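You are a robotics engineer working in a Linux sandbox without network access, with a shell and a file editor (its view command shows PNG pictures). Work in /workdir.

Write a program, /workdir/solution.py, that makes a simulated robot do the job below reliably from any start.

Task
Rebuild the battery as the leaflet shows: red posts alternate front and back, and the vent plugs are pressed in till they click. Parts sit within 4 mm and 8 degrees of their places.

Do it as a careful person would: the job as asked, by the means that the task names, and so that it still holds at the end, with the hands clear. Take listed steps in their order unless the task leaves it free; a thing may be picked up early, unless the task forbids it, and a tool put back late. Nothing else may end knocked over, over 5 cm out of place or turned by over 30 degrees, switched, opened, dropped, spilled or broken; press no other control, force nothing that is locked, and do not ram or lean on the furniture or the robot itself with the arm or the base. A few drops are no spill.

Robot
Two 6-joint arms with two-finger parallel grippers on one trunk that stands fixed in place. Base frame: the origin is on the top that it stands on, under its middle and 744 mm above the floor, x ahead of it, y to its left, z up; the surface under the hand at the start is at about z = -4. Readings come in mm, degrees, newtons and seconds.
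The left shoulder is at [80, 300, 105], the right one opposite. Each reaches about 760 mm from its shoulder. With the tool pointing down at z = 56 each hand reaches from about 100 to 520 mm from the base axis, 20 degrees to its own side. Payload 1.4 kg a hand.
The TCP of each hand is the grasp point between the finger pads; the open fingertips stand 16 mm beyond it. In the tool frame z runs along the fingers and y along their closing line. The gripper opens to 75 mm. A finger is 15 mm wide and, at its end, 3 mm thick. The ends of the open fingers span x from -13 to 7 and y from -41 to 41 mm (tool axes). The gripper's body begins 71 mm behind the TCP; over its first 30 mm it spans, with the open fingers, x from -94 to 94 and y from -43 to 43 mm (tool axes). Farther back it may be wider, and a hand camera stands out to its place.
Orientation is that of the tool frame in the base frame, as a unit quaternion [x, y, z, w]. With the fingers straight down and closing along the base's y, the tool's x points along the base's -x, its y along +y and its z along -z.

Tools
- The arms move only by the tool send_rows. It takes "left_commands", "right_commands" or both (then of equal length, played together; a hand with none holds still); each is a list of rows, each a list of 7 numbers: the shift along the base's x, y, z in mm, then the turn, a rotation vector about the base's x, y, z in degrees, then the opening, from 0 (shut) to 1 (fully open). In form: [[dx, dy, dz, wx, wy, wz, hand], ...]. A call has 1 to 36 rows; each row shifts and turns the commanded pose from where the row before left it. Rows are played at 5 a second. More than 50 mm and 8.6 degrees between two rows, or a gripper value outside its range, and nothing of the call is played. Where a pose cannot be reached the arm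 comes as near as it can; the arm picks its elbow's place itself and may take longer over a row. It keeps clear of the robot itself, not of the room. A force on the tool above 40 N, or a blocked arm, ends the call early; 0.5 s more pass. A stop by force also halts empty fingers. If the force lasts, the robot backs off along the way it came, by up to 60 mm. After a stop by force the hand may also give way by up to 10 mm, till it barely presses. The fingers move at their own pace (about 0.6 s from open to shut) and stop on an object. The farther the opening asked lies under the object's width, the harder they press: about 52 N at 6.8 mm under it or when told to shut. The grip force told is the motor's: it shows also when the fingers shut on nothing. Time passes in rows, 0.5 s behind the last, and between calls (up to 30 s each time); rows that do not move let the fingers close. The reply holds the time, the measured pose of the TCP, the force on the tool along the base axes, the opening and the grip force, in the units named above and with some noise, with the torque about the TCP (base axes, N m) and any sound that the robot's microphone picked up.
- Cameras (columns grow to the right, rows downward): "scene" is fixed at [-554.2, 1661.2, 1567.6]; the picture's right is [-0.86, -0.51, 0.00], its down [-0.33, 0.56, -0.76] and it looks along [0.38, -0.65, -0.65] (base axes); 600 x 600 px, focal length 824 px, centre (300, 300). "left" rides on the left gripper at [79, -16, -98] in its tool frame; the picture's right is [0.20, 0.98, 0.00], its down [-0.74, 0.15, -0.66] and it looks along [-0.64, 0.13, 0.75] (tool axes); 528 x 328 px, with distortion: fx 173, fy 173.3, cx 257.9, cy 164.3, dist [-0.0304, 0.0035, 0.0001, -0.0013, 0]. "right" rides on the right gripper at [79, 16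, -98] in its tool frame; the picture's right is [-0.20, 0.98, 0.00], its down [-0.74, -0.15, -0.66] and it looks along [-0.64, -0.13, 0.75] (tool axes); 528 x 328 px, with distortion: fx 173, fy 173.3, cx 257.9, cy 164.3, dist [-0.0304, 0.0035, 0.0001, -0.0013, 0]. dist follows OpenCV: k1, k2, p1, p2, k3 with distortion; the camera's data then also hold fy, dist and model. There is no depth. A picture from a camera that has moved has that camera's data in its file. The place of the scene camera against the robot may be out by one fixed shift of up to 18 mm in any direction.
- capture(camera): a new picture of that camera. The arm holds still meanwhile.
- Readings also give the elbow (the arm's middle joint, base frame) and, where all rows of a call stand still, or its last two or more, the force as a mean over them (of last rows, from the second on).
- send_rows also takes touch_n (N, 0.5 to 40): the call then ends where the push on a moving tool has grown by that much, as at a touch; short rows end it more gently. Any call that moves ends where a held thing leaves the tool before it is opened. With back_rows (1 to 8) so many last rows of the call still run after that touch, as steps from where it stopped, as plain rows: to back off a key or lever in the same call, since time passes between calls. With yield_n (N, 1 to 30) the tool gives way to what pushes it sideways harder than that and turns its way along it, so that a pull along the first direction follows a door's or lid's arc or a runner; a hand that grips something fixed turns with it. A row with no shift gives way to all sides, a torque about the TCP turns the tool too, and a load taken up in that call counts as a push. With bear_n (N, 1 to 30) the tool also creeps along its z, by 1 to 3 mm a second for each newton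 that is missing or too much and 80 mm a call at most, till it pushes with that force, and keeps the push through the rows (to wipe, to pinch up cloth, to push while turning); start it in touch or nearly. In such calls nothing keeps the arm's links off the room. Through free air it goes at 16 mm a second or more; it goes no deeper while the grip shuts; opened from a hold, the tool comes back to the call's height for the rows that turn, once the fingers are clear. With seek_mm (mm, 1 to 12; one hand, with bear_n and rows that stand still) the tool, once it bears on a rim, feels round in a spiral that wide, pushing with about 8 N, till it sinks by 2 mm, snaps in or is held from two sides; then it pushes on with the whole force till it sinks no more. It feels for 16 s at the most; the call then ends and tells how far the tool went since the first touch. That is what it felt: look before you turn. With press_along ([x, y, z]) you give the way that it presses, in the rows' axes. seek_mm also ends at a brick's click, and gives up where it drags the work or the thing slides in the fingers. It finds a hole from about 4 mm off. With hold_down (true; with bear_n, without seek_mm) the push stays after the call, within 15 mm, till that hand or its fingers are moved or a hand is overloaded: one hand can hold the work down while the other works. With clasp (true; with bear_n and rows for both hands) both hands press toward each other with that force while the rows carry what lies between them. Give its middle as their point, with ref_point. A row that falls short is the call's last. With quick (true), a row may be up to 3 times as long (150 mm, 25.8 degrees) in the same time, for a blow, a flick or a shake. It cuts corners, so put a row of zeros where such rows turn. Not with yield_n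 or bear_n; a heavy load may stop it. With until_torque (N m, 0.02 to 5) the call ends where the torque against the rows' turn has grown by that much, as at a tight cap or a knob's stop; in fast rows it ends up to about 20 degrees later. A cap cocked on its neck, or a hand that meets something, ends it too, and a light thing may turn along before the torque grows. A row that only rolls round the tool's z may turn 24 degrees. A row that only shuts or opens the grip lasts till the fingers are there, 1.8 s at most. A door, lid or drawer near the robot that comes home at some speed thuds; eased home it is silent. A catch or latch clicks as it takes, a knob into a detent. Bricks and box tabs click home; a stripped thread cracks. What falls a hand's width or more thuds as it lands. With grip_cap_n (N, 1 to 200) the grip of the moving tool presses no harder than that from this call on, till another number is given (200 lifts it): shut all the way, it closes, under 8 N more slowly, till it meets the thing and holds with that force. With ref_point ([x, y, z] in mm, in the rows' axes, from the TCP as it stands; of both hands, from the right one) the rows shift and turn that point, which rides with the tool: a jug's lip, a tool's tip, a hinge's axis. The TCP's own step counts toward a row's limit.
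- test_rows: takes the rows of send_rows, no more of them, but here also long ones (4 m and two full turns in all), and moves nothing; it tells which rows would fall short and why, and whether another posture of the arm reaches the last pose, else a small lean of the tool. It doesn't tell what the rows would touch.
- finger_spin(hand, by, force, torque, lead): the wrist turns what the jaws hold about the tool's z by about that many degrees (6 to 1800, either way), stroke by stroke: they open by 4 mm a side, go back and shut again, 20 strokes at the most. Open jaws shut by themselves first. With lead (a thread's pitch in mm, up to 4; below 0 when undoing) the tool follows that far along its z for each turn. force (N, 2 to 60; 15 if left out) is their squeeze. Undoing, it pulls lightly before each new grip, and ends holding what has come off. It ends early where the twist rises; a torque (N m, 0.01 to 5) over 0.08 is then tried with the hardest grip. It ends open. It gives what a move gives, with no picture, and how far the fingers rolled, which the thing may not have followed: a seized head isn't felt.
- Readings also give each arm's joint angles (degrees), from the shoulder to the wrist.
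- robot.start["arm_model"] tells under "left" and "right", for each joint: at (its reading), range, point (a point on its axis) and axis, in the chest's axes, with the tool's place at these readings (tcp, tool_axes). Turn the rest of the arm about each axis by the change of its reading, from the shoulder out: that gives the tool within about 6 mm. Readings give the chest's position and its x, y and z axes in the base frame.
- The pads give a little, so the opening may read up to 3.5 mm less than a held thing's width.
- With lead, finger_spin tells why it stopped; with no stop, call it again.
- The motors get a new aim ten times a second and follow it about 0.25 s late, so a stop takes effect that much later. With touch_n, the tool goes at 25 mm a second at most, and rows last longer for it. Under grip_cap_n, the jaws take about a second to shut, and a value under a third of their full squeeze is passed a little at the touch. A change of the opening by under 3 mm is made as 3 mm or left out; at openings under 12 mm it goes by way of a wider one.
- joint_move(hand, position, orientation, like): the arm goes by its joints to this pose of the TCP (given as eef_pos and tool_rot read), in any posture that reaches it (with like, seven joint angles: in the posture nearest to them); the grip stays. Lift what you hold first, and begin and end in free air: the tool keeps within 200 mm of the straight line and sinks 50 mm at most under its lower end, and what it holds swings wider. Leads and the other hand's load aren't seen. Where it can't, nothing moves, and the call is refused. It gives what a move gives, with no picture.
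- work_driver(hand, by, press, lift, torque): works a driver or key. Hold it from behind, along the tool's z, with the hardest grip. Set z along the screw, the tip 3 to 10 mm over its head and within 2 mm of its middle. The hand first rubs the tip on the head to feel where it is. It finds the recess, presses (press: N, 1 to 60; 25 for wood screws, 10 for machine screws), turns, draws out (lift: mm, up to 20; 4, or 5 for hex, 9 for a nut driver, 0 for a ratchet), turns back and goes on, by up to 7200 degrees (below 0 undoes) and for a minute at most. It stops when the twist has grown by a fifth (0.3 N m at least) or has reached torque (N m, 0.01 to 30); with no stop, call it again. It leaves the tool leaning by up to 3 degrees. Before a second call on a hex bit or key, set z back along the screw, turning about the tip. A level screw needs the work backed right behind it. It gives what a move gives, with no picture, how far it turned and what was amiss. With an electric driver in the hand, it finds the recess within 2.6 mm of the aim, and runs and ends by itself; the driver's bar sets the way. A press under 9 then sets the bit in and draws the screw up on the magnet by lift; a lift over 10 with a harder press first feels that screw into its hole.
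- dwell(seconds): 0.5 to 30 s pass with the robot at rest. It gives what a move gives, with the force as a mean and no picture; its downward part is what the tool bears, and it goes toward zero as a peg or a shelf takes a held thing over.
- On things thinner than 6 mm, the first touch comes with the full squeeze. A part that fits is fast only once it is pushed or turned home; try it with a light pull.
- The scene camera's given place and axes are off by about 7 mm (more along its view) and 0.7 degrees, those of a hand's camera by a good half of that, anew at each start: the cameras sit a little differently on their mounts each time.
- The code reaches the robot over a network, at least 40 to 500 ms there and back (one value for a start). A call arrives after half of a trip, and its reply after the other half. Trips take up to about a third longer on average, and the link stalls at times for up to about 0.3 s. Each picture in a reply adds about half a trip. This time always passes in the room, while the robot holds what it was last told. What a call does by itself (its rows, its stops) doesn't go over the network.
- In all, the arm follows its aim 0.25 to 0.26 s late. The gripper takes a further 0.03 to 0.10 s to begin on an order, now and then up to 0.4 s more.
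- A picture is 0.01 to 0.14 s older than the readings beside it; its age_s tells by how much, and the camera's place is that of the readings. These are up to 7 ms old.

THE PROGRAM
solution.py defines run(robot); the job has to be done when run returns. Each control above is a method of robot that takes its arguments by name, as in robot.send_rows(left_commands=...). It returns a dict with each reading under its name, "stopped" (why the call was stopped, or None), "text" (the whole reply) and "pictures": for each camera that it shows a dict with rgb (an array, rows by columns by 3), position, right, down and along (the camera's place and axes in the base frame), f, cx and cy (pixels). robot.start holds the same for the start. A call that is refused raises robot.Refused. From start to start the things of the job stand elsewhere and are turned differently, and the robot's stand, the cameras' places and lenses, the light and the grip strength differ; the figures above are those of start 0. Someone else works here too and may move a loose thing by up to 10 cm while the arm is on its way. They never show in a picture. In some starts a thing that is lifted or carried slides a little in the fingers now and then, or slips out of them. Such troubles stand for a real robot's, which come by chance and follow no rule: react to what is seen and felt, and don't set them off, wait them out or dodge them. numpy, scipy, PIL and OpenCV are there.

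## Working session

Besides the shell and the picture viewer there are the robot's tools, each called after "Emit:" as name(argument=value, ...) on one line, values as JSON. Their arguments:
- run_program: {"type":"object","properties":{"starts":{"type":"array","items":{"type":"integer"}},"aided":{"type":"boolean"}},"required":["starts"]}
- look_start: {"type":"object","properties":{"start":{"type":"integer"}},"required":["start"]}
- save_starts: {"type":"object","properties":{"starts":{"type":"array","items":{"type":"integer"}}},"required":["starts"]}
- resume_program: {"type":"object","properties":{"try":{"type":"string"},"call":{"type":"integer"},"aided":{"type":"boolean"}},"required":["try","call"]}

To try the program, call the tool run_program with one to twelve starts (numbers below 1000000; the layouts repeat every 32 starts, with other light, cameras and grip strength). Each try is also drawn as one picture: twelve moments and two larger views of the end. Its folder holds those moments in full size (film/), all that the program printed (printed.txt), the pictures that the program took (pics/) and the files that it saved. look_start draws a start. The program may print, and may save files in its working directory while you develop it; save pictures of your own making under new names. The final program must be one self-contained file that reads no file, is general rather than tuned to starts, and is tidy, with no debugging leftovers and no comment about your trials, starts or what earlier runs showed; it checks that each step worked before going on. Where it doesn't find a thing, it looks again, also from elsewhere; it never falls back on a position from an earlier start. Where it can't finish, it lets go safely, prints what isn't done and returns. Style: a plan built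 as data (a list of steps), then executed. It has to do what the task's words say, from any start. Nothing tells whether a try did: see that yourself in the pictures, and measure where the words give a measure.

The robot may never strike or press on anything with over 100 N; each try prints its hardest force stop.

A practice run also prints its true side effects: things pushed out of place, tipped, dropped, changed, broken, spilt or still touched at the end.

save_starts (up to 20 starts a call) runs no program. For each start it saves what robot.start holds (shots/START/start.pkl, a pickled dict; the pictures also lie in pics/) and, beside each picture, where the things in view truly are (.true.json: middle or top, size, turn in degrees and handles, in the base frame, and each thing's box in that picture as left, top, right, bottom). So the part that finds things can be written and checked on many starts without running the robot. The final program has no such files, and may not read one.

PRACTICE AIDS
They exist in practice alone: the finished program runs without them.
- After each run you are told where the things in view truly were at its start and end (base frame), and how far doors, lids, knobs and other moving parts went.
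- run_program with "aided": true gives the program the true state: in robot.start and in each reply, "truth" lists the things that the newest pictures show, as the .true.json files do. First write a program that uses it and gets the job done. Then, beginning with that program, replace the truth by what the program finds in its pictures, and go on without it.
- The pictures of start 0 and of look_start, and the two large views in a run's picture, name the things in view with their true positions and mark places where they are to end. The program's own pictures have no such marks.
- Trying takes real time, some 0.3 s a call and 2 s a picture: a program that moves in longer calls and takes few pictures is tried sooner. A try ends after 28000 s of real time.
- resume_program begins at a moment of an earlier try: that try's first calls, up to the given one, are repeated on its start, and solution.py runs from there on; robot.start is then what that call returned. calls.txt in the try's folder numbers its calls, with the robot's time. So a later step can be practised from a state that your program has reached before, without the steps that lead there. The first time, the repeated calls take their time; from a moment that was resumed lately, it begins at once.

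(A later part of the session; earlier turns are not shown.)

```bash
cd /workdir/dev; cat src/d_arm.py harness.py x6.py; cat brief.sh
```

```text
# --------------------------------------------------------------------------------------------------
# The arms
# --------------------------------------------------------------------------------------------------

# Cross sections of a finger from its tip to its root: z, x of its back, x of its front, thickness.
FINGER = np.array([[14.0, -6.0, 6.5, 2.5], [-15.0, -35.0, 7.5, 7.0], [-39.0, -60.0, 7.5, 17.0],
                   [-54.0, -95.0, 7.5, 23.5], [-72.0, -95.0, 8.0, 23.5]])
# Balls that the robot keeps off its upper arm's axis: centre, radius, and the finger that each goes with.
GRIPPER_BALLS = np.array([[-75, 0, -70, 93, 0], [85, -22, -112, 67, 0], [-42, 0, -151, 80, 0], [-20, 0, -80, 88, 0],
                          [-19, 0, -57, 94, 1], [-19, 0, -57, 94, -1]], float)
LINK_RADIUS = 48.0
DEAD_BAND = np.array([0.35, 0.65, 0.55, 0.5, 0.45, 0.35])   # degrees by which friction holds a joint back
STIFFNESS = np.array([1.4, 1.8, 1.4, 0.17, 0.17, 0.17])     # N m for each degree that a joint lags


def gripper_shape(opening):
    """The gripper's body and fingers in tool axes, as far as they hide things."""
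    shape = Shape(0.0)
    shape.wedge(np.array([(x, y, z) for x in (-95.0, 9.0) for y in (-50.0, 50.0) for z in (-67.0, -130.0)]))
    for side in (-1.0, 1.0):
        sections = [[(x, side * (opening / 2 + y), z) for x in (back, front) for y in (0.0, thickness)]
                    for z, back, front, thickness in FINGER]
        for near, far in zip(sections, sections[1:]):
            shape.wedge(np.array(near + far))
    return shape


def link_balls(hand, joints):
    """Centres of balls of LINK_RADIUS that cover the arm from its shoulder to its wrist."""
    points, axes, _ = arm_chain(hand, joints)
    shoulder, elbow, knuckle, wrist = (points[..., k, None, :] for k in (1, 2, 3, 4))
    crook = elbow + 55.0 * unit(np.cross(knuckle - elbow, axes[..., 1, None, :]))
    shares = np.linspace(0.0, 1.0, 8)[:, None]
    return np.concatenate([shoulder + shares * (elbow - shoulder), crook + shares * (knuckle - crook),
                           (knuckle + wrist) / 2, wrist, wrist + 48.0 * axes[..., 4, None, :]], -2)


def fold_margin(hand, joints, opening):
    """Degrees by which the elbow may yet bend before the robot keeps the gripper off the upper arm."""
    margin, bent = np.full(joints.shape[:-1], 20.0), joints[..., 2] > 112.0
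    points, _, tools = arm_chain(hand, joints[bent])
    balls = apply(tools, GRIPPER_BALLS[:, :3] * [1, SIDE[hand], 1]) - points[:, 1, None]
    apart = (np.broadcast_to(opening, bent.shape)[bent] / 2 - 12.0)[:, None] * GRIPPER_BALLS[:, 4]
    balls, along = balls + apart[..., None] * tools[:, None, :3, 1], unit(points[:, 2] - points[:, 1])[:, None]
    gaps = norm(balls - along * np.maximum(np.sum(balls * along, -1, keepdims=True), 0.0)) - GRIPPER_BALLS[:, 3]
    margin[bent] = gaps.min(1) / 4.5
    return margin


class Mishap(Exception):
    """Something did not go as planned."""


class Arm:
    """One arm with its camera. Paths are lists of the joint readings wanted, one for each row."""

    def __init__(self, robot, hand):
        self.robot, self.hand = robot, hand
        self.calibration = Calibration(hand, robot.start)
        self.opening, self.load, self.held, self.bias = FULL_OPENING, 0.0, np.eye(4), np.zeros(6)
        self.light, self.clicked, self.partner = np.log([110.0, 110.0, 110.0]), False, None
        self.note(robot.start)
        self.aim, self.command, self.adrift = self.joints, forward(hand, self.joints), False

    def note(self, reply):
        hand = self.hand
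        told = pose(Rotation.from_quat(reply[hand + "_tool_rot"]).as_matrix(), reply[hand + "_eef_pos"])
        self.joints, self.width = inverse(hand, told), reply[hand + "_grip_width"]
        self.holding = self.opening == 0.0 and self.width > 4.0 and reply[hand + "_grip_force"] > 8.0
        self.clicked |= any(sound in reply.get("text", "") for sound in ("snap", "click"))
        if interruption(reply):
            self.aim, self.command, self.adrift = self.joints, told, True

    def tool_at(self, joints):
        return self.calibration.true_tool(joints, self.load)

    @property
    def tool(self):
        return self.tool_at(self.joints)

    @property
    def target(self):
        return self.tool_at(self.aim)

    @property
    def miss(self):
        return difference(self.target, self.tool)

    def joints_for(self, tool):
        return self.calibration.reading_for(tool, self.load)

    def eased(self, tools, opening, spare):
        """These poses (n x 4 x 4), tilted outward where the arm is stretched or the wrist at its stop,
        and shifted outward where the arm is folded too far, till so many degrees are to spare."""
        outward = unit((tools[:, :3, 3] - arm_base(self.hand)) * [1, 1, 0])
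        for _ in range(20):
            joints = self.joints_for(tools)
            strained = np.minimum(joints[:, 2:3] - JOINT_LOW[2], JOINT_HIGH[3] - joints[:, 3:4]) < spare
            folded = fold_margin(self.hand, joints, opening)[:, None] < spare
            if not (strained | folded).any():
                break
            tools = nudged(tools, np.hstack([3.0 * outward * folded, 1.5 * np.cross(outward, UP) * strained]))
        return tools

    def near(self, tools):
        """Joint readings for a pose or several, eased as far as need be."""
        eased = self.eased(np.reshape(tools, (-1, 4, 4)), max(self.opening, self.width), 0.3)
        return self.joints_for(eased.reshape(tools.shape))

    def leaning(self, joints, newtons):
        """How far beyond these readings the soft joints must be sent to push the held part up so hard."""
        points, axes, tool = arm_chain(self.hand, joints)
        return 0.001 * newtons * np.cross(axes, apply(tool, self.held[None, :3, 3]) - points)[..., 2] / STIFFNESS

    def commands_for(self, path):
        return forward(self.hand, np.clip(path + self.bias + self.leaning(path, 9.81 * self.load), *JOINT_STOPS))

    def rows_along(self, path):
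        commands = self.commands_for(path)
        steps = difference(commands, np.concatenate([[self.command], commands[:-1]]))
        pieces = np.maximum(norm(steps[:, :3]) / 49.0, norm(steps[:, 3:]) / 8.4).astype(int) + 1
        self.aim, self.command = path[-1], commands[-1]
        return np.repeat(steps / pieces[:, None], pieces, 0)

    def play(self, path, **options):
        play_together({self: np.asarray(path)}, **options)

    def line(self, tool, stride):
        """The path straight to a pose, in steps of at most stride mm."""
        step = difference(tool, self.target)
        count = int(max(norm(step[:3]), 4.0 * norm(step[3:])) / stride) + 1
        return unbroken(self.aim, self.near(nudged(self.target, np.outer(np.arange(1, count + 1) / count, step))))

    def creep(self, tool, stride):
        """Goes straight to a pose while a tremor keeps the joints' friction from bending the way."""
        path = self.line(tool, stride)
        sizes = np.append(np.ones(len(path)), [1.5, 1.3, 1.0, 0.7, 0.0])
        self.play(np.vstack([path, [path[-1]] * 5]) + tremor(sizes))

    def settle(self, tool, tolerance):
        """Comes to rest at a pose in free air: a fading tremor, and what is still missed goes into the bias."""
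        path = self.line(tool, 25.0)
        for gain in (0.7, 0.5, 0.4):
            self.play(np.vstack([path, path[-1] + tremor([2.0, 1.7, 1.4, 1.1, 0.85, 0.6, 0.0])]))
            path, miss = path[-1:], self.miss
            trace('   settle', miss, self.aim - self.joints)  #DEV
            if max(norm(miss[:3] * [1, 1, 0.6]), 0.8 * norm(miss[3:])) < tolerance:
                break
            self.bias = np.clip(self.bias + gain * (self.aim - self.joints), -2.0, 2.0)

    def grip(self, opening):
        self.opening = opening
        self.play([self.aim] * 2)

    def press(self, newtons):
        """Pushes the held part straight down, by degrees up to this force, and eases off at a click."""
        rest = self.aim
        for force in np.linspace(0.0, newtons, round(newtons / 6.0) + 1)[1:]:
            self.play(rest + self.leaning(rest, -force) + tremor([1.0, 1.0, 0.0]))
            trace('   press', force, difference(self.tool, self.tool_at(rest)), self.robot.last[self.hand + '_wrist_force'], self.clicked)  #DEV
            if self.clicked:
                break
        self.play(np.linspace(self.aim, rest, 4)[1:])

    def regain_command(self):
        """After a stop the robot's own aim is unknown; a move to a full pose sets it anew."""
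        if self.adrift:
            here = self.commands_for(self.joints)
            with suppress(self.robot.Refused):
                reply = self.robot.joint_move(hand=self.hand, position=here[:3, 3].tolist(),
                                              orientation=Rotation.from_matrix(here[:3, :3]).as_quat().tolist())
                self.adrift, self.aim, self.command = False, self.joints, here
                self.take_reply(reply)

    def take_reply(self, reply):
        for arm in (self, self.partner):
            arm.note(reply)
        if interruption(reply):
            raise Mishap(interruption(reply))


def interruption(reply):
    """Why a call was cut short, if it was."""
    if "out of reach" in reply.get("text", ""):
        return "the arm fell short"
    return (reply.get("stopped") or "").split(";")[0]


def unbroken(start, path):
    """The path up to where it jumps."""
    path = np.vstack([start, path])
    path = path[np.logical_and.accumulate(np.abs(np.diff(path, axis=0, prepend=path[:1])).max(1) < 30.0)]
    return path[1:] if len(path) > 1 else path


def tremor(sizes):
    """Joint offsets that alternate from row to row, in units of the play that friction leaves."""
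    return np.outer((-1.0) ** np.arange(len(sizes), 0, -1) * sizes, DEAD_BAND * [1, 1, -1, 1, 1, 1])


def play_together(paths, **options):
    """Takes the arms along their paths."""
    leader, steps = next(iter(paths)), {arm: arm.rows_along(path) for arm, path in paths.items()}
    rows = {arm: np.zeros((max(map(len, steps.values())), 7)) for arm in paths}
    for arm, table in rows.items():
        table[:len(steps[arm]), :6], table[:, 6] = steps[arm], min(arm.opening / FULL_OPENING, 1.0)
    for first in range(0, len(table), 36):
        commands = {arm.hand + "_commands": table[first:first + 36].tolist() for arm, table in rows.items()}
        leader.take_reply(leader.robot.send_rows(**commands, **options))


def joint_line(start, end, stride=40.0):
    """Joint readings from start (left out) to end, in steps of at most stride mm at the tool."""
    shares = np.linspace(0.0, 1.0, 41)
    tools = forward("left", start + shares[:, None] * (end - start))
    steps = difference(tools[1:], tools[:-1])
    way = np.cumsum(np.append(0.0, np.maximum(norm(steps[:, :3]), 5.8 * norm(steps[:, 3:])) + 1e-6))
    marks = np.linspace(0.0, way[-1], int(way[-1] / stride) + 2)[1:]
    return start + np.interp(marks, way, shares)[:, None] * (end - start)


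def mask_robot(view, tool, opening, balls):
    """Marks the pixels of the view that its own gripper, or an arm's balls, may cover."""
    height, width = view.clear.shape
    rays = view.rays(np.mgrid[1.5:width:4, 1.5:height:4].T.reshape(-1, 2))
    centres = balls - view.pose[:3, 3]
    covered = (rays @ centres.T > np.sqrt(np.maximum(norm(centres) ** 2 - LINK_RADIUS ** 2, 1.0))).any(1)
    covered = cv2.resize(covered.reshape(-1, len(range(2, width, 4))).astype(np.uint8), (width, height))
    for corners in gripper_shape(opening).hulls:
        cv2.fillConvexPoly(covered, cv2.convexHull(np.round(view.project(apply(tool, corners))).astype(np.int32)), 1)
    view.clear = 1 - cv2.dilate(covered, np.ones((5, 5)))


import pickle, time, os, sys, re, traceback, resource
np.set_printoptions(precision=1, suppress=True, linewidth=220, floatmode='fixed')
NAME={PACK:'pack',LID:'lid',LINK:'link',PLUG:'plug',COVER:'cover',CASE:'case'}; BYNAME={v:k for k,v in NAME.items()}
LOG=[None]; GT=[None]; PAIRS=[]
def trace(*a):
    L=LOG[0]
    with open('trace.txt','a') as f: print('%d/%d t%.0f'%(L.n,L.pics,L.clock),*[('%.2f'%x if isinstance(x,float) else x) for x in a],file=f)
def miss(t):
    """truth minus belief"""
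    G=np.eye(4) if GT[0] is None else GT[0]
    c=[(norm(d),d,x) for x in LOG[0].truth if NAME[t.shape] in x['name'] and 'blue' not in x['name'] for d in [apply(inv(G),[x['centre']])[0]-t.place]]
    if not c: return ''
    _,d,x=min(c,key=lambda e:e[0]); return 'T%s t%d/%d'%(d,x['tilt'],angle_between(t.pose[:3,2],UP)) if _<60 else ''
class Logged:
    def __init__(s, robot):
        s.r=robot; s.start=robot.start; s.Refused=robot.Refused; s.f=open('log.pkl','wb'); s.n=0; s.pics=0; s.put('start',{},robot.start); s.clock=0; LOG[0]=s; s.truth=[]
    def put(s,name,kw,r):
        r=dict(r); r['pictures']={c:{k:v for k,v in p.items() if k!='rgb'} for c,p in r.get('pictures',{}).items()}
        pickle.dump((name,kw,r),s.f); s.f.flush()
    def __getattr__(s,name):
        def call(**kw):
            if s.n>LIMIT: raise KeyboardInterrupt
            r=getattr(s.r,name)(**kw); s.n+=1; s.pics+=name=='capture'; s.put(name,kw,r); s.clock=r.get('clock',s.clock); s.truth=r.get('truth') or s.truth
            if name!='capture': s.last=r
            for line in r.get('text','').splitlines():
                if any(w in line.lower() for w in ('sound','heard','click','thud','short','microph')): trace('TEXT',line[:160])
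            return r
        return call
def snap(tag,view,things):
    L=LOG[0]
    with open('snaps.pkl','ab') as f: pickle.dump((tag,L.pics,view.pose,view.focal,view.centre,view.distortion,np.packbits(view.clear),[(NAME[t.shape],t.pose,t.score) for t in things]),f)
def dump(bench):
    with open('state.pkl','ab') as f: pickle.dump((LOG[0].n,LOG[0].pics,{a.hand:a.calibration.errors for a in bench.arms},[(NAME[t.shape],t.pose,t.score,t.failures,t in bench.fixed) for t in bench.things]),f)
    np.save('H1.npy',bench.world.heights.astype(np.float16))
def cached(bench):
    s=int(re.search(r'start(\d+)',os.getcwd()).group(1)); d=os.path.dirname(sorted(__import__('glob').glob('/workdir/runs/*_start%d/things.pkl'%s))[-1])
    Ps,err,GT[0]=pickle.load(open(d+'/cal.pkl','rb'))
    for a in bench.arms: a.calibration.errors=err[a.hand]
    th=[Thing(BYNAME[n],p,sc) for n,p,sc in pickle.load(open(d+'/things.pkl','rb')) if sc>.5 or n=='case']
    for t in th: t.pose=settled(t)
    bench.things+=th; bench.fixed=th[:1]; bench.world=World(bench.things,np.load(d+'/H.npy'))
    for k,P in enumerate(Ps):
        a=bench.arms[k%2]; v=View(a.hand,bench.robot.start['pictures'][a.hand],a.calibration,0.); v.pose=P; bench.mask(v,a,[b.joints for b in bench.arms]); bench.stations[a,k//2]=v
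    play_together({a:joint_line(a.aim,swung_out(a,PARKED,16.)) for a in bench.arms}); return s
LIMIT=1500
def keep(bench,s):
    import json
    tr=json.load(open(f'/workdir/shots/{s%32}/pics/000_scene.true.json'))['things']+SEEN; G=np.eye(4)
    for lim in (60,25,8):
        A=[];B=[]
        for t in bench.things[1:]:
            c=[np.array(x['centre']) for x in tr if NAME[t.shape] in x['name'] and 'blue' not in x['name']]; p=apply(G,[t.place])[0]
            if c and min(norm(x-p) for x in c)<lim: A.append(t.place); B.append(min(c,key=lambda x:norm(x-p)))
        A=np.array(A);B=np.array(B); a,b=(A-A.mean(0))*[1,1,0],(B-B.mean(0))*[1,1,0]; R=turn(2,np.degrees(np.arctan2(np.cross(a,b)[:,2].sum(),(a*b).sum()))); G=pose(R,B.mean(0)-R@A.mean(0))
    GT[0]=G; trace('SURVEY',len(bench.things),'matched',len(A),'rms',np.sqrt(((apply(G,A)-B)**2).mean(0)),'cpu %.0f'%time.process_time(),'low',[(NAME[t.shape],round(t.score,2)) for t in bench.things if t.score<.58])
    pickle.dump(([v.pose for v in bench.stations.values()],{a.hand:a.calibration.errors for a in bench.arms},G),open('cal.pkl','wb'))
    pickle.dump([(NAME[t.shape],t.pose,t.score) for t in bench.things],open('things.pkl','wb')); np.save('H.npy',bench.world.heights)
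SEEN=[]
def run(robot):
    s=int(re.search(r'start(\d+)',os.getcwd()).group(1)); robot=Logged(robot); bench=Bench(robot); plan=build_plan()
    put=robot.put; robot.put=lambda n,kw,r:(put(n,kw,r),SEEN.extend((r.get('truth') or []) if GT[0] is None else []))
    try:
        bench.survey(); keep(bench,s)
        while plan and carry_out(bench, plan[0]): trace('DONE',plan.pop(0).name); dump(bench)
        withdraw(bench)
    except BaseException: trace(traceback.format_exc())
    dump(bench); print('left',len(plan),'cpu %.0f'%time.process_time(),'MB',resource.getrusage(0).ru_maxrss//1024)
#!/bin/bash
# brief.sh RUN : the unusual lines of each try
for d in /workdir/runs/$1_start*; do echo "#### $(basename $d)"; python3 - $d <<'PY'
import sys,re
on=False
for l in open(sys.argv[1]+'/trace.txt'):
    w=l.split()
    if len(w)<3 or not re.match(r'\d+/\d+',w[0]): print(l.rstrip()[:150]); continue
    k=w[2]; on|=k in('SURVEY','==')
    if k in('SURVEY','MISHAP','Traceback') or (k=='found' and on) or (k=='==' and (not 'SEAT' in l or float(re.search(r'([\d.]+) SEAT',l).group(1))>14)) or (k in('look','held','after') and float(w[3])<.55) or (k=='TEXT' and 'snap' not in l): print(re.sub(r'\s+',' ',l).replace('plate pack of cell','pack')[:170])
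PY
done
```

```bash
cd /workdir/runs/023_start12; grep -n "==\|look\|MISHAP" trace.txt | sed -n 1,40p | cut -c1-190; cat /workdir/dev/sn.py
```

```text
22:97/64 t78 == plate pack of cell 1 left [443.6 208.2  54.8] w23 tilt 19>20 5.79 SEAT part 0>0
23:101/65 t124  look 0.76 [-0.7  1.1 -0.8  0.1 -0.2 -0.3] T[ 0.6 -0.3  0.8] t0/0
39:117/68 t154 == plate pack of cell 2 left [177.8 210.8  55.2] w23 tilt 9>10 5.61 SEAT part 0>0
40:119/69 t156  look 0.75 [-0.6  0.2 -1.2 -0.1 -0.3 -0.4] T[0.3 0.1 0.9] t0/0
57:136/72 t188 == plate pack of cell 3 left [430.5  86.4  55.0] w23 tilt 19>20 5.82 SEAT part 0>0
58:138/73 t192  look 0.75 [ 0.9  0.9 -1.0 -0.2  0.2  0.1] T[-0.6 -0.3  0.8] t0/0
76:156/76 t226 == plate pack of cell 4 left [183.6 310.9  55.3] w23 tilt 10>10 2.01 relay part 0>0
77:158/77 t230  look 0.75 [-1.3  0.4 -0.5 -0.4  0.1 -0.3] T[ 1.7 -0.2  0.1] t0/0
87:173/79 t255 == plate pack of cell 4 left [190.0 180.0  54.8] w23 tilt 19>20 5.57 SEAT part 0>0
88:175/80 t263  look 0.77 [ 0.6 -1.2 -1.4 -0.6  0.2 -0.4] T[-0.1  2.3  1.4] t0/0
103:190/83 t292 == plate pack of cell 5 left [186.7 476.1  55.4] w23 tilt 20>20 6.24 SEAT part 0>0
104:192/84 t296  look 0.78 [-0.8  0.7 -0.9  0.1 -0.2 -0.6] T[0.6 0.3 0.3] t0/0
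121:209/87 t329 == plate pack of cell 6 left [525.6 383.9  55.3] w59 tilt 20>19 6.99 posts part 0>0
122:211/88 t333  look 0.74 [-5.3  5.1  3.0 -0.3 -0.0 -0.1] T[ 5.6 -4.7 -3.4] t0/0
123:211/88 t333 == plate pack of cell 6 left [520.2 389.0  58.3] w23 tilt 20>19 4.08 relay part 0>0
124:213/89 t338  look 0.70 [ 6.6 -4.4 -1.6  0.8  0.3 -0.1] T[-1.0 -0.3 -1.8] t0/0
125:213/89 t338 == plate pack of cell 6 left [526.9 384.5  56.7] w59 tilt 20>19 6.16 posts part 0>0
126:215/90 t344  look 0.77 [-6.9  4.3  2.4 -0.2 -0.1  0.1] T[ 5.9 -4.6 -4.2] t0/0
127:215/90 t344 == plate pack of cell 6 left [520.0 388.8  59.1] w23 tilt 30>29 7.67 relay part 0>0
128:217/91 t350  look 0.68 [ 6.6 -3.2 -1.8  0.7  0.1  0.3] T[-0.7 -1.4 -2.4] t0/0
129:217/91 t350 == plate pack of cell 6 left [526.6 385.6  57.2] w59 tilt 20>19 6.16 posts part 0>0
130:219/92 t356  look 0.74 [-6.7  3.5  1.6 -0.2 -0.2 -0.2] T[ 6.0 -4.9 -4.0] t0/0
131:219/92 t356 == plate pack of cell 6 left [519.9 389.1  58.9] w23 tilt 30>29 7.69 relay part 0>0
132:221/93 t361  look 0.66 [ 6.8 -3.8 -1.3  0.7 -0.2  0.2] T[-0.8 -1.1 -2.7] t0/0
133:221/93 t361 == plate pack of cell 6 left [526.6 385.3  57.6] w59 tilt 19>19 6.16 posts part 0>0
134:223/94 t367  look 0.75 [-6.7  3.5  1.3 -0.2 -0.3 -0.3] T[ 5.9 -4.6 -4.0] t0/0
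135:223/94 t367 == plate pack of cell 6 left [520.0 388.9  58.8] w23 tilt 30>29 7.68 relay part 0>0
136:225/95 t372  look 0.67 [ 6.7 -3.0 -1.3  0.6  0.2  0.4] T[-0.9 -1.6 -2.7] t0/0
137:225/95 t372 == plate pack of cell 6 left [526.7 385.9  57.6] w59 tilt 20>19 6.17 posts part 0>0
138:227/96 t378  look 0.75 [-6.8  2.6  1.4 -0.2 -0.2 -0.4] T[ 5.9 -4.2 -4.2] t0/0
139:227/96 t378 == plate pack of cell 6 left [519.9 388.4  59.0] w23 tilt 30>29 7.68 relay part 0>0
140:229/97 t383  look 0.68 [ 6.9 -2.7 -1.8  0.7  0.2  0.3] T[-1.0 -1.5 -2.3] t0/0
141:229/97 t383 == plate pack of cell 6 left [526.8 385.8  57.2] w59 tilt 20>19 6.16 posts part 0>0
142:231/98 t389  look 0.75 [-6.8  3.4  1.6 -0.2 -0.3 -0.2] T[ 5.9 -4.9 -4.0] t0/0
143:231/98 t389 == plate pack of cell 6 left [520.0 389.2  58.8] w23 tilt 30>29 7.67 relay part 0>0
144:233/99 t394  look 0.68 [ 6.7 -4.0 -1.8  0.9  0.3 -0.0] T[-0.8 -0.9 -2.1] t0/0
145:233/99 t394 == plate pack of cell 6 left [526.7 385.1  57.0] w59 tilt 20>19 6.16 posts part 0>0
146:235/100 t400  look 0.77 [-7.0  3.6  2.3 -0.1 -0.2 -0.1] T[ 6.2 -4.5 -4.5] t0/0
147:235/100 t400 == plate pack of cell 6 left [519.7 388.8  59.3] w23 tilt 30>29 7.65 relay part 0>0
148:237/101 t406  look 0.66 [ 6.3 -2.7 -1.6  0.7  0.5  0.4] T[-0.1 -1.8 -2.8] t0/0
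from dl import *
d=glob.glob('/workdir/runs/'+sys.argv[1])[0]; lo,hi=int(sys.argv[2]),int(sys.argv[3]); full=len(sys.argv)>4
f=open(d+'/snaps.pkl','rb'); ims=[];lab=[]
fs=sorted(glob.glob(d+'/pics/*.png'),key=lambda f:int(f.split('/')[-1].split('_')[0])); fs=[f for f in fs if '/000_' not in f]
while True:
    try: tag,n,P,fo,c,di,cl,th=pickle.load(f)
    except EOFError: break
    if not lo<=n<=hi: continue
    v=View.__new__(View); v.pose,v.focal,v.centre,v.distortion=P,fo,c,di; v.rgb=cv2.imread(fs[n-1])[...,::-1].copy(); v.clear=np.unpackbits(cl).reshape(328,528)
    T=[Thing(BYNAME[a],b,s) for a,b,s in th]
    ims.append(overlay(v,T,600,False) if full else overlay(v,T,300,pad=22)); lab.append('%d %s '%(n,tag)+' '.join('%.2f'%t.score for t in T[:2]))
mont(ims,'/workdir/view/a.png',3 if full else 6,1,lab)
```

```bash
cd /workdir/dev; cat src/e_fit.py
```

```text
# --------------------------------------------------------------------------------------------------
# Fitting shapes to pictures
# --------------------------------------------------------------------------------------------------


@dataclass(eq=False)
class Thing:
    shape: Shape
    pose: np.ndarray
    score: float = 0.0
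    failures: list = field(default_factory=list)

    @property
    def place(self):
        return self.pose[:3, 3]


def in_sight(view, points, things):
    """Which points (base frame) show in the view, given the things that may stand in the way."""
    eye = view.pose[:3, 3]
    shown = sample(view.clear, view.project(points), cv2.INTER_NEAREST) > 0
    sight, depth = unit(points - eye), norm(points - eye)
    for thing in things:
        centre = thing.place - eye
        along = np.clip(sight @ centre, 0.0, depth)
        near = np.flatnonzero(shown & (norm(sight * along[:, None] - centre) < thing.shape.radius + 1.0))
        if len(near):
            local = apply(inv(thing.pose), np.vstack([eye, points[near]]))
            shown[near] = ~thing.shape.hides(local[0], local[1:])
    return shown


def silhouette(view, things):
    """The pixels that the things cover."""
    covered = np.zeros_like(view.clear)
    for thing in things:
        for corners in thing.shape.hulls:
            corners = apply(thing.pose, corners)
            if ((corners - view.pose[:3, 3]) @ view.pose[:3, 2]).min() > 5.0:
                cv2.fillConvexPoly(covered, cv2.convexHull(np.round(view.project(corners)).astype(np.int32)), 1)
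    return cv2.dilate(covered, np.ones((3, 3)))


def edge_clues(view, thing, others, spread, limit):
    """For the thing's visible edge points: how they move across the edge (px) with its pose, and the
    offsets and strengths of the likeliest edges that the picture shows near each."""
    points, tangents, outward, colours, darker = thing.shape.outline(apply(inv(thing.pose), [view.pose[:3, 3]])[0])
    rot = thing.pose[:3, :3]
    points = apply(thing.pose, points)
    pick = np.flatnonzero(in_sight(view, points, [thing, *others]))
    pick = pick[np.unique(np.linspace(0, len(pick) - 1, min(limit, len(pick))).astype(int))]
    if len(pick) < 4:
        return None
    points, colours, darker = points[pick], colours[pick], darker[pick]
    steps = np.stack([0 * points, tangents[pick] @ rot.T, unit(outward[pick]) @ rot.T, *(0 * points + a for a in np.eye(3))])
    moved = view.project(points + 0.1 * steps)
    pixels, moved = moved[0], 10.0 * (moved[1:] - moved[0])
    along = unit(moved[0])
    across = along[:, ::-1] * [1, -1]
    across *= np.where(np.sum(across * moved[1], 1) < 0, -1, 1)[:, None]
    by_shift = np.sum(moved[2:] * across, 2).T
    slopes = np.hstack([by_shift, np.radians(np.cross(points - thing.place, by_shift))])

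    reaches = np.clip(2.5 * norm(slopes @ spread), 2.0, 24.0) + 2.0
    reach = np.percentile(reaches, 95)
    pitch = 0.5 if reach < 9.0 else 1.0
    offsets = np.arange(-round(reach / pitch), round(reach / pitch) + 1) * pitch
    lines = pixels[:, None] + offsets[:, None] * across[:, None]
    profile = np.mean([sample(view.rgb, lines + side * along[:, None]) for side in (-0.8, 0.0, 0.8)], 0, np.float32)
    change = ndimage.gaussian_filter1d(profile, 0.55 / pitch, axis=1, order=1, mode="nearest") / pitch
    lighter = change.mean(2)
    steepness = np.sqrt(lighter ** 2 + 1.5 * np.sum((change - lighter[..., None]) ** 2, 2))
    before, here, after = steepness[:, :-2], steepness[:, 1:-1], steepness[:, 2:]
    peak = (here > before) & (here >= after) & (sample(view.clear, lines[:, 1:-1], cv2.INTER_NEAREST) > 0)
    row, column = np.nonzero(peak)
    inside = profile[row, np.maximum(column + 1 - round(1.5 / pitch), 0)]
    match = colour_classes(inside, view.light)[np.arange(len(row)), colours[row]]
    contrast = (here[peak] / (1.5 + 0.03 * profile[row, column + 1].mean(1))) ** 2
    strength = np.zeros_like(here)
    strength[peak] = (contrast / (1.0 + contrast) * (0.25 + 0.75 * match)
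                      * np.where(darker[row] * lighter[row, column + 1] > 0, 0.3, 1.0))
    places = offsets[1:-1] + pitch * np.clip(0.5 * (before - after) / np.minimum(before + after - 2 * here, -1e-6), -1, 1)
    best = np.argsort(-strength / (1.0 + 0.6 * (places / reaches[:, None]) ** 2), axis=1)[:, :5]
    weight = np.minimum(norm(moved[0]) / norm(by_shift), 1.0)
    return slopes, np.take_along_axis(places, best, 1), np.take_along_axis(strength, best, 1), weight


def fit(thing, views, spread, others=(), limit=450):
    """The thing moved to where its edges best meet those in the views, with the share that does as score.

    spread holds the standard deviations of its pose: six in base axes, or the columns of a matrix."""
    spread = np.diag(spread) if np.ndim(spread) == 1 else spread
    found, state = Thing(thing.shape, thing.pose), np.zeros(spread.shape[1])
    chance = np.random.default_rng(0)
    for share, draws in ((1.0, 500), (0.3, 100), (0.0, 1)):
        clues = [edge_clues(view, found, others, share * spread, max(60, limit // len(views))) for view in views]
        if not any(clues):
            return Thing(thing.shape, thing.pose)
        slopes, places, strengths, weights = (np.concatenate(c).astype(np.float32) for c in zip(*filter(None, clues)))
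        slopes = slopes @ spread.astype(np.float32)
        places, strengths = (places + (slopes @ state)[:, None]).T[:, None].astype(np.float32), strengths.T[:, None]
        weights *= min(1.0, 60.0 / weights.sum())

        def agreement(states, blur):
            misses = places - (states @ slopes.T).astype(np.float32)
            return strengths * np.exp(np.maximum(-0.5 * (misses / np.float32(blur)) ** 2, -30.0))

        def merit(states, blur):
            return agreement(states, blur).max(0) @ weights - 0.3 * np.sum(states ** 2, 1)

        blur = float(np.clip(0.45 * share * np.median(norm(slopes)), 0.8, 3.0))
        states = state + share * chance.normal(size=(draws, len(state))) * np.linspace(0, 1.7, draws)[:, None] ** 0.5
        states = states[np.argsort(-merit(states, blur))[:10]]
        for blur in np.geomspace(blur, 0.6, 9):
            votes = agreement(states, blur)
            aims = np.sum(votes ** 2 * places, 0) / (np.sum(votes ** 2, 0) + 1e-12)
            pulls = (votes.max(0) * weights / blur ** 2)[:, None, :] * slopes.T
            states = np.linalg.solve(pulls @ slopes + 0.6 * np.eye(len(state)), pulls @ aims[..., None])[..., 0]
        state = states[np.argmax(merit(states, 0.8))]
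        found = Thing(thing.shape, nudged(thing.pose, spread @ state),
                      float(agreement(state[None], 0.9).max(0)[0] @ weights / weights.sum()))
    return found


def search(thing, views, spread, others=(), good=0.62, starts=8):
    """Like fit, but tried again from poses round about until the score is good, and polished."""
    spread = np.diag(spread) if np.ndim(spread) == 1 else spread
    best, chance = fit(thing, views, spread, others), np.random.default_rng(1)
    for k in range(starts):
        if best.score < good:
            start = nudged(thing.pose, spread @ chance.normal(size=spread.shape[1]) * (0.6 + 0.15 * k))
            best = max(best, fit(Thing(thing.shape, start), views, spread, others), key=lambda each: each.score)
    return max(best, fit(best, views, 0.5 * spread, others), key=lambda each: each.score - 0.03 * (each is best))


def colour_match(thing, views, others=()):
    """The share of the thing's visible skin that has the right colour, each colour weighing alike."""
    skin = thing.shape.skin
    points, normals = apply(thing.pose, skin[:, :3]), skin[:, 3:6] @ thing.pose[:3, :3].T
    colours, right, seen = skin[:, 6].astype(int), np.zeros(8), np.zeros(8)
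    for view in views:
        facing = np.sum(unit(view.pose[:3, 3] - points) * normals, 1)
        pick = np.flatnonzero(facing > 0.15)
        pick = pick[in_sight(view, points[pick], [thing, *others])]
        classes = colour_classes(sample(view.rgb, view.project(points[pick])), view.light)
        right += np.bincount(colours[pick], facing[pick] * classes[np.arange(len(pick)), colours[pick]], 8)
        seen += np.bincount(colours[pick], facing[pick], 8)
    return float(np.sum(right / np.sqrt(seen + 1e-6)) / max(np.sqrt(seen).sum(), 1.0))
```

```bash
cd /workdir/runs/023_start14; n=$(grep -n "DONE link of cells 5" trace.txt | cut -d: -f1); sed -n "$n,\$p" trace.txt | grep -v "settle" | cut -c1-170 | sed -n 1,130p
```

```text
345/111 t595 DONE link of cells 5 and 6
345/111 t595 == vent plug of cell 1 left [323.9 -41.0  18.8] w17 tilt 10>15 2.98 SEAT part 12>0
348/112 t606  look 0.91 [  1.5  -1.9  -1.0 -11.8  -6.6  -0.8] T[-0.3  0.1  0.9] t0/3
351/112 t614  at grasp [ 0.2  0.5  0.2  0.1  0.1 -0.0]
352/112 t615  width 16.50 [ 0.2  0.4  0.2  0.1  0.1 -0.0] 50.30
356/113 t622  held 0.62 [-0.4  1.5  1.4 -0.5 -1.3  0.4] T[-0.9 -0.4  1.4] t0/1 16.50
356/113 t622  base 0.78 [ 0.3  0.8 -0.6  0.1 -0.0  0.5]
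360/113 t632  lowered -1.00 [ 0.7 -0.2  0.4 -0.2 -0.2  0.1]
361/113 t633    press 6.00 [ 0.2  0.4 -0.1  0.1 -0.1  0.1] [0.2, 0.2, 5.7] False
362/113 t634    press 12.00 [ 0.3  0.9 -0.5  0.0 -0.0  0.1] [1.2, -0.4, 9.7] False
363/113 t636 TEXT heard: snap
363/113 t636    press 18.00 [-0.2  0.4 -1.9  0.3  0.0 -0.1] [1.3, -0.9, 14.8] True
366/113 t639 DONE vent plug of cell 1
366/113 t639 == vent plug of cell 2 left [334.0 -81.4  18.5] w17 tilt 7>7 2.38 SEAT part 0>0
368/114 t644  look 0.91 [ 1.0 -1.5 -0.8 -2.4 -1.2  0.0] T[-0.0  1.0  1.0] t0/2
371/114 t650  at grasp [ 1.3 -1.5  2.9 -0.1 -0.1 -0.3]
372/114 t652  at grasp [ 0.6  0.1 -0.6 -0.1 -0.1  0.0]
373/114 t654  width 16.30 [ 0.4 -0.2 -0.4 -0.1 -0.1 -0.1] 49.60
379/115 t666  held 0.66 [ 0.4  2.0  1.2  0.4 -2.3 -0.1] T[-1.0 -0.3  2.0] t0/2 16.30
379/115 t666  base 0.76 [ 0.4  0.4 -0.7  0.0  0.0  0.5]
381/115 t671  lowered -1.00 [ 0.1  0.1  7.4 -0.5 -0.7 -0.1]
383/116 t673  held 0.67 [-0.5  0.4  0.7  1.3  0.2 -0.4] T[-1.9 -0.6  2.5] t2/1 16.30
383/116 t673  base 0.78 [ 0.4  0.2 -0.9  0.0  0.1  0.4]
387/116 t683  lowered -1.00 [ 0.2 -0.4  7.1 -0.5 -0.7 -0.1]
389/117 t685  held 0.70 [-0.2 -0.1  0.5  0.3  0.2 -0.1] T[-1.3 -1.0  2.6] t3/0 16.30
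389/117 t685  base 0.78 [ 0.4  0.6 -0.5  0.0  0.2  0.5]
391/117 t690  lowered -1.00 [-0.6 -0.3  6.3 -0.4 -0.3  0.0]
393/118 t692  held 0.70 [-0.0  0.0 -0.1  0.2 -0.5 -0.1] T[-1.6 -1.8  3.2] t3/0 16.30
393/118 t692  base 0.78 [ 0.5  0.6 -0.6  0.1  0.1  0.5]
396/118 t700  lowered -1.00 [-0.5  0.3  6.4 -0.4 -0.6  0.1]
396/118 t700 MISHAP it doesn't go in
400/119 t708  held 0.75 [-0.3 -0.2  0.1 -1.1 -1.8  0.1] T[-3.4  2.1  3.3] t3/2 16.30
402/119 t711  put down [ 0.3 -0.4  5.8  0.2 -0.4 -0.0] T[-2.0  2.0  8.0] t4/0
404/119 t714 == vent plug of cell 2 left [ 346.1 -120.0   18.8] w17 tilt 15>15 3.13 SEAT part 0>0
406/120 t718  look 0.87 [ 1.7  0.7 -0.6 -0.1 -2.2  0.0] T[-3.1 -0.6  0.5] t0/2
409/120 t725 MISHAP the hand is held up above it
440/134 t774   recheck plug [ 375.8 -235.8   18.9] 0.76
440/134 t774   recheck plug [ 355.2 -158.5   18.4] 0.76
440/134 t774   recheck plug [334.9 -82.9  17.7] 0.70
440/134 t774   recheck plug [ 347.8 -119.4   18.2] 0.75
440/134 t774   recheck plug [ 364.6 -197.4   18.8] 0.76
440/134 t774 == vent plug of cell 2 left [ 355.1 -157.9   18.2] w17 tilt 14>15 3.38 SEAT part 0>0
445/135 t798  look 0.95 [-1.0 -3.6 -0.2 -3.9 11.5 -0.1] T[-9.3 41.5  0.8] t0/12
445/135 t798 == vent plug of cell 2 right [ 354.1 -161.5   18.0] w17 tilt 17>30 5.09 SEAT part 12>0
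449/136 t813  look 0.82 [  0.3   3.8  -1.2   1.1 -12.3   0.5] T[-9.7 37.7  1.9] t0/2
449/136 t813 == vent plug of cell 2 left [ 354.4 -157.7   16.8] w17 tilt 15>15 3.35 SEAT part 0>0
453/137 t827  look 0.97 [-0.3 -3.3 -0.4 -4.4 10.6  0.2] T[-9.4 41.0  2.3] t0/11
456/137 t834  at grasp [-0.5 -0.2  2.4  0.1 -0.3 -0.2]
457/137 t836  at grasp [ 0.2 -0.1  1.6 -0.2 -0.3  0.0]
458/137 t837  width 16.30 [ 0.1  0.2  1.8 -0.1 -0.4 -0.1] 49.90
463/138 t847  held 0.81 [ 1.1  1.4  1.1  0.4 -1.4  0.3] T[ -8.4  29.4 -17.7] t0/1 16.30
463/138 t847  base 0.76 [ 0.9 -0.6 -0.7  0.1 -0.1  0.4]
467/138 t856  lowered -1.00 [ 0.1 -0.3 -0.1 -0.1  0.2  0.1]
468/138 t857    press 6.00 [-1.4 -0.8 -1.6 -0.0  0.6 -0.1] [0.8, -1.1, 4.5] False
469/138 t859    press 12.00 [-2.6 -0.5 -2.4 -0.3  0.8 -0.3] [1.5, 0.6, 9.8] False
470/138 t860    press 18.00 [-3.0  0.8 -4.0  0.2  1.3 -0.2] [1.1, 0.2, 13.2] False
471/138 t861 TEXT heard: snap
471/138 t861    press 24.00 [-4.0  0.8 -6.2  0.4  1.5 -0.1] [2.5, -0.3, 17.2] True
474/138 t864 DONE vent plug of cell 2
474/138 t864 == vent plug of cell 3 right [ 364.9 -196.7   18.5] w17 tilt 22>22 4.15 SEAT part 0>0
477/139 t879  look 0.81 [-1.0  0.4 -1.4  0.7 -1.1 -0.0] 
481/139 t888  at grasp [ 0.7  0.2  1.7  0.2 -0.1  0.1]
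482/139 t890  at grasp [ 0.7  0.4  1.5  0.2 -0.2  0.1]
483/139 t891  width 16.30 [ 0.5  0.8  1.5  0.1 -0.1  0.2] 50.00
487/140 t898  held 0.88 [ 0.6  0.0 -0.8  0.6 -1.9 -0.6]  16.30
487/140 t898  base 0.80 [0.3 1.8 0.6 0.0 0.1 0.3]
491/140 t907  lowered -1.00 [-0.0 -0.1  1.6  0.1  0.1  0.1]
492/140 t908    press 6.00 [ 0.5 -0.4  0.7  0.1  0.1  0.0] [3.4, 7.6, 9.2] False
493/140 t910 TEXT heard: snap
493/140 t910    press 12.00 [-0.5 -0.5 -0.9  0.1 -0.1  0.1] [2.0, 4.7, 12.3] True
496/140 t913 DONE vent plug of cell 3
496/140 t913 == vent plug of cell 4 right [ 375.0 -235.2   17.8] w17 tilt 22>22 4.15 SEAT part 0>0
498/141 t917  look 0.80 [-0.4 -1.3 -0.9  1.6 -1.5 -0.0] 
501/141 t924  at grasp [ 1.7 -1.2  1.7 -0.0 -0.3  0.1]
502/141 t926  at grasp [ 1.2 -0.0  1.8  0.1 -0.5  0.0]
503/141 t927  width 16.30 [ 0.8 -0.3  1.8  0.1 -0.3 -0.1] 49.90
507/142 t934  held 0.87 [-0.2 -0.2 -0.7  0.4 -2.0 -0.4]  16.30
507/142 t934  base 0.77 [-0.8  1.9  0.4 -0.0  0.1  0.4]
511/142 t943  lowered -1.00 [ 0.6 -0.4  1.8  0.3  0.0 -0.2]
512/142 t945    press 6.00 [ 0.7 -0.7  0.7  0.0  0.0 -0.2] [-1.3, -0.8, 4.4] False
513/142 t946    press 12.00 [ 1.3 -1.2 -0.1 -0.2 -0.1 -0.2] [-1.1, -2.0, 9.5] False
514/142 t947 TEXT heard: snap
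514/142 t947    press 18.00 [-0.4 -0.8 -1.2 -0.3 -0.2  0.0] [1.1, 1.7, 15.8] True
517/142 t950 DONE vent plug of cell 4
517/142 t950 == vent plug of cell 5 left [334.6 -82.8  20.8] w17 tilt 14>15 3.65 SEAT part 0>0
520/143 t963  look 0.59 [-1.0 -0.3 -0.6 11.9 -2.9 -1.0] T[ 2.3 -3.9  3.5] t80/12
523/143 t970 MISHAP the hand is held up above it
554/157 t1020   recheck plug [333.6 -83.0  20.2] 0.71
554/157 t1020   recheck plug [ 344.7 -119.1   18.3] 0.70
554/157 t1020 == vent plug of cell 5 left [ 344.4 -120.2   19.1] w17 tilt 14>15 3.96 SEAT part 0>0
559/158 t1040  look 0.85 [ 0.6 -2.3 -1.1 -3.4  0.1 -0.0] T[-0.3  1.5  0.8] t0/3
562/158 t1047 MISHAP the hand is held up above it
593/172 t1098   recheck plug [335.9 -83.5  20.6] 0.71
593/172 t1098   recheck plug [ 345.0 -122.5   17.9] 0.76
593/172 t1098 == vent plug of cell 5 left [334.4 -85.2  21.4] w17 tilt 14>15 4.70 SEAT part 0>0
596/173 t1113  look 0.47 [ 2.6  1.6 -0.5  8.7 -8.5 -0.9] T[-1.1 -3.4  2.8] t80/12
596/173 t1113 MISHAP it is not where it was
627/187 t1163   recheck plug [334.4 -85.2  21.4] 0.69
627/187 t1163   recheck plug [ 344.0 -120.8   18.8] 0.71
627/187 t1163 == vent plug of cell 5 left [ 344.4 -120.3   19.2] w17 tilt 14>15 5.64 SEAT part 0>0
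632/188 t1186  look 0.76 [ 0.2 -2.4 -0.1  1.2  3.1 -0.0] T[ 0.1  1.8 -0.4] t0/3
635/188 t1193  at grasp [ 0.3 -0.6  1.5 -0.1 -0.2 -0.1]
636/188 t1195  at grasp [ 0.2 -0.7  1.3 -0.0 -0.2 -0.0]
637/188 t1196  width 16.30 [ 0.3 -0.4  1.2  0.1 -0.2 -0.0] 50.00
641/189 t1203  held 0.76 [ 0.4  1.5  1.7  1.4 -1.7  1.1] T[-0.4  1.6  1.0] t1/2 16.30
641/189 t1203  base 0.67 [ 0.5 -0.7 -0.7  0.2 -0.1  0.4]
644/189 t1210  lowered -1.00 [ 0.4 -0.2  1.3 -0.1 -0.3  0.1]
645/189 t1211    press 6.00 [-1.1 -0.3  0.4 -0.2  0.3  0.2] [-0.8, -0.4, 6.0] False
646/189 t1212    press 12.00 [-1.7  0.7 -0.8  0.1  0.7  0.1] [0.4, 0.8, 8.8] False
647/189 t1214 TEXT heard: snap
647/189 t1214    press 18.00 [-2.7  0.6 -2.3  0.3  0.8  0.1] [2.6, -2.5, 15.4] True
650/189 t1217 DONE vent plug of cell 5
650/189 t1217 == vent plug of cell 6 left [334.9 -84.8  20.9] w17 tilt 14>15 5.66 SEAT part 0>0
652/190 t1220  look 0.68 [-0.5 -1.4 -0.1 -5.1  7.9  0.2] T[ 1.5 -1.8  2.9] t80/9
656/190 t1229  at grasp [-0.1 -0.0  1.3 -0.4 -0.0  0.1]
657/190 t1230  width 20.10 [-0.1 -0.8  1.4 -0.4 -0.3  0.0] 50.20
661/191 t1236  held 0.56 [ 2.4 -0.9  2.5  0.3 -5.5 -2.0] T[-1.3 -1.2  5.2] t91/5 19.90
661/191 t1236  base 0.62 [ 0.6 -0.3 -0.9  0.2 -0.1  0.5]
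664/191 t1244  lowered -1.00 [-0.3  0.9  3.5 -0.3 -0.4  0.2]
665/191 t1245    press 6.00 [-1.1  1.2  2.1 -0.4  0.1  0.2] [1.1, -0.2, 6.2] False
666/191 t1246    press 12.00 [-2.1  1.2  0.8 -0.2  0.5  0.1] [0.5, 0.9, 10.0] False
667/191 t1247    press 18.00 [-3.1  1.6  0.2 -0.2  0.7 -0.1] [0.7, -1.5, 16.8] False
668/191 t1248    press 24.00 [-3.8  2.2 -1.0 -0.0  1.0 -0.1] [-0.1, -0.1, 20.8] False
669/191 t1250    press 30.00 [-5.0  3.6 -5.7  0.5  1.9  0.0] [-0.4, -0.7, 24.9] False
670/191 t1251    press 36.00 [-7.5  2.9 -6.4  0.2  2.4 -0.3] [0.6, -0.7, 31.0] False
673/192 t1255  held 0.60 [-0.9 -1.1  0.4 -0.1 -4.7 -2.4] T[ 0.2 -2.4  6.2] t88/4 19.80
673/192 t1255  base 0.58 [-0.2 -0.6 -0.7  0.2 -0.1  0.3]
677/192 t1264  lowered -1.00 [-0.2 -0.1  1.8 -0.2 -0.1 -0.2]
678/192 t1265    press 6.00 [-0.9 -0.0  0.3 -0.2  0.4  0.1] [0.6, -1.4, 5.5] False
679/192 t1266    press 12.00 [-1.9  0.7 -0.8 -0.2  0.8  0.1] [0.4, 1.2, 9.6] False
```

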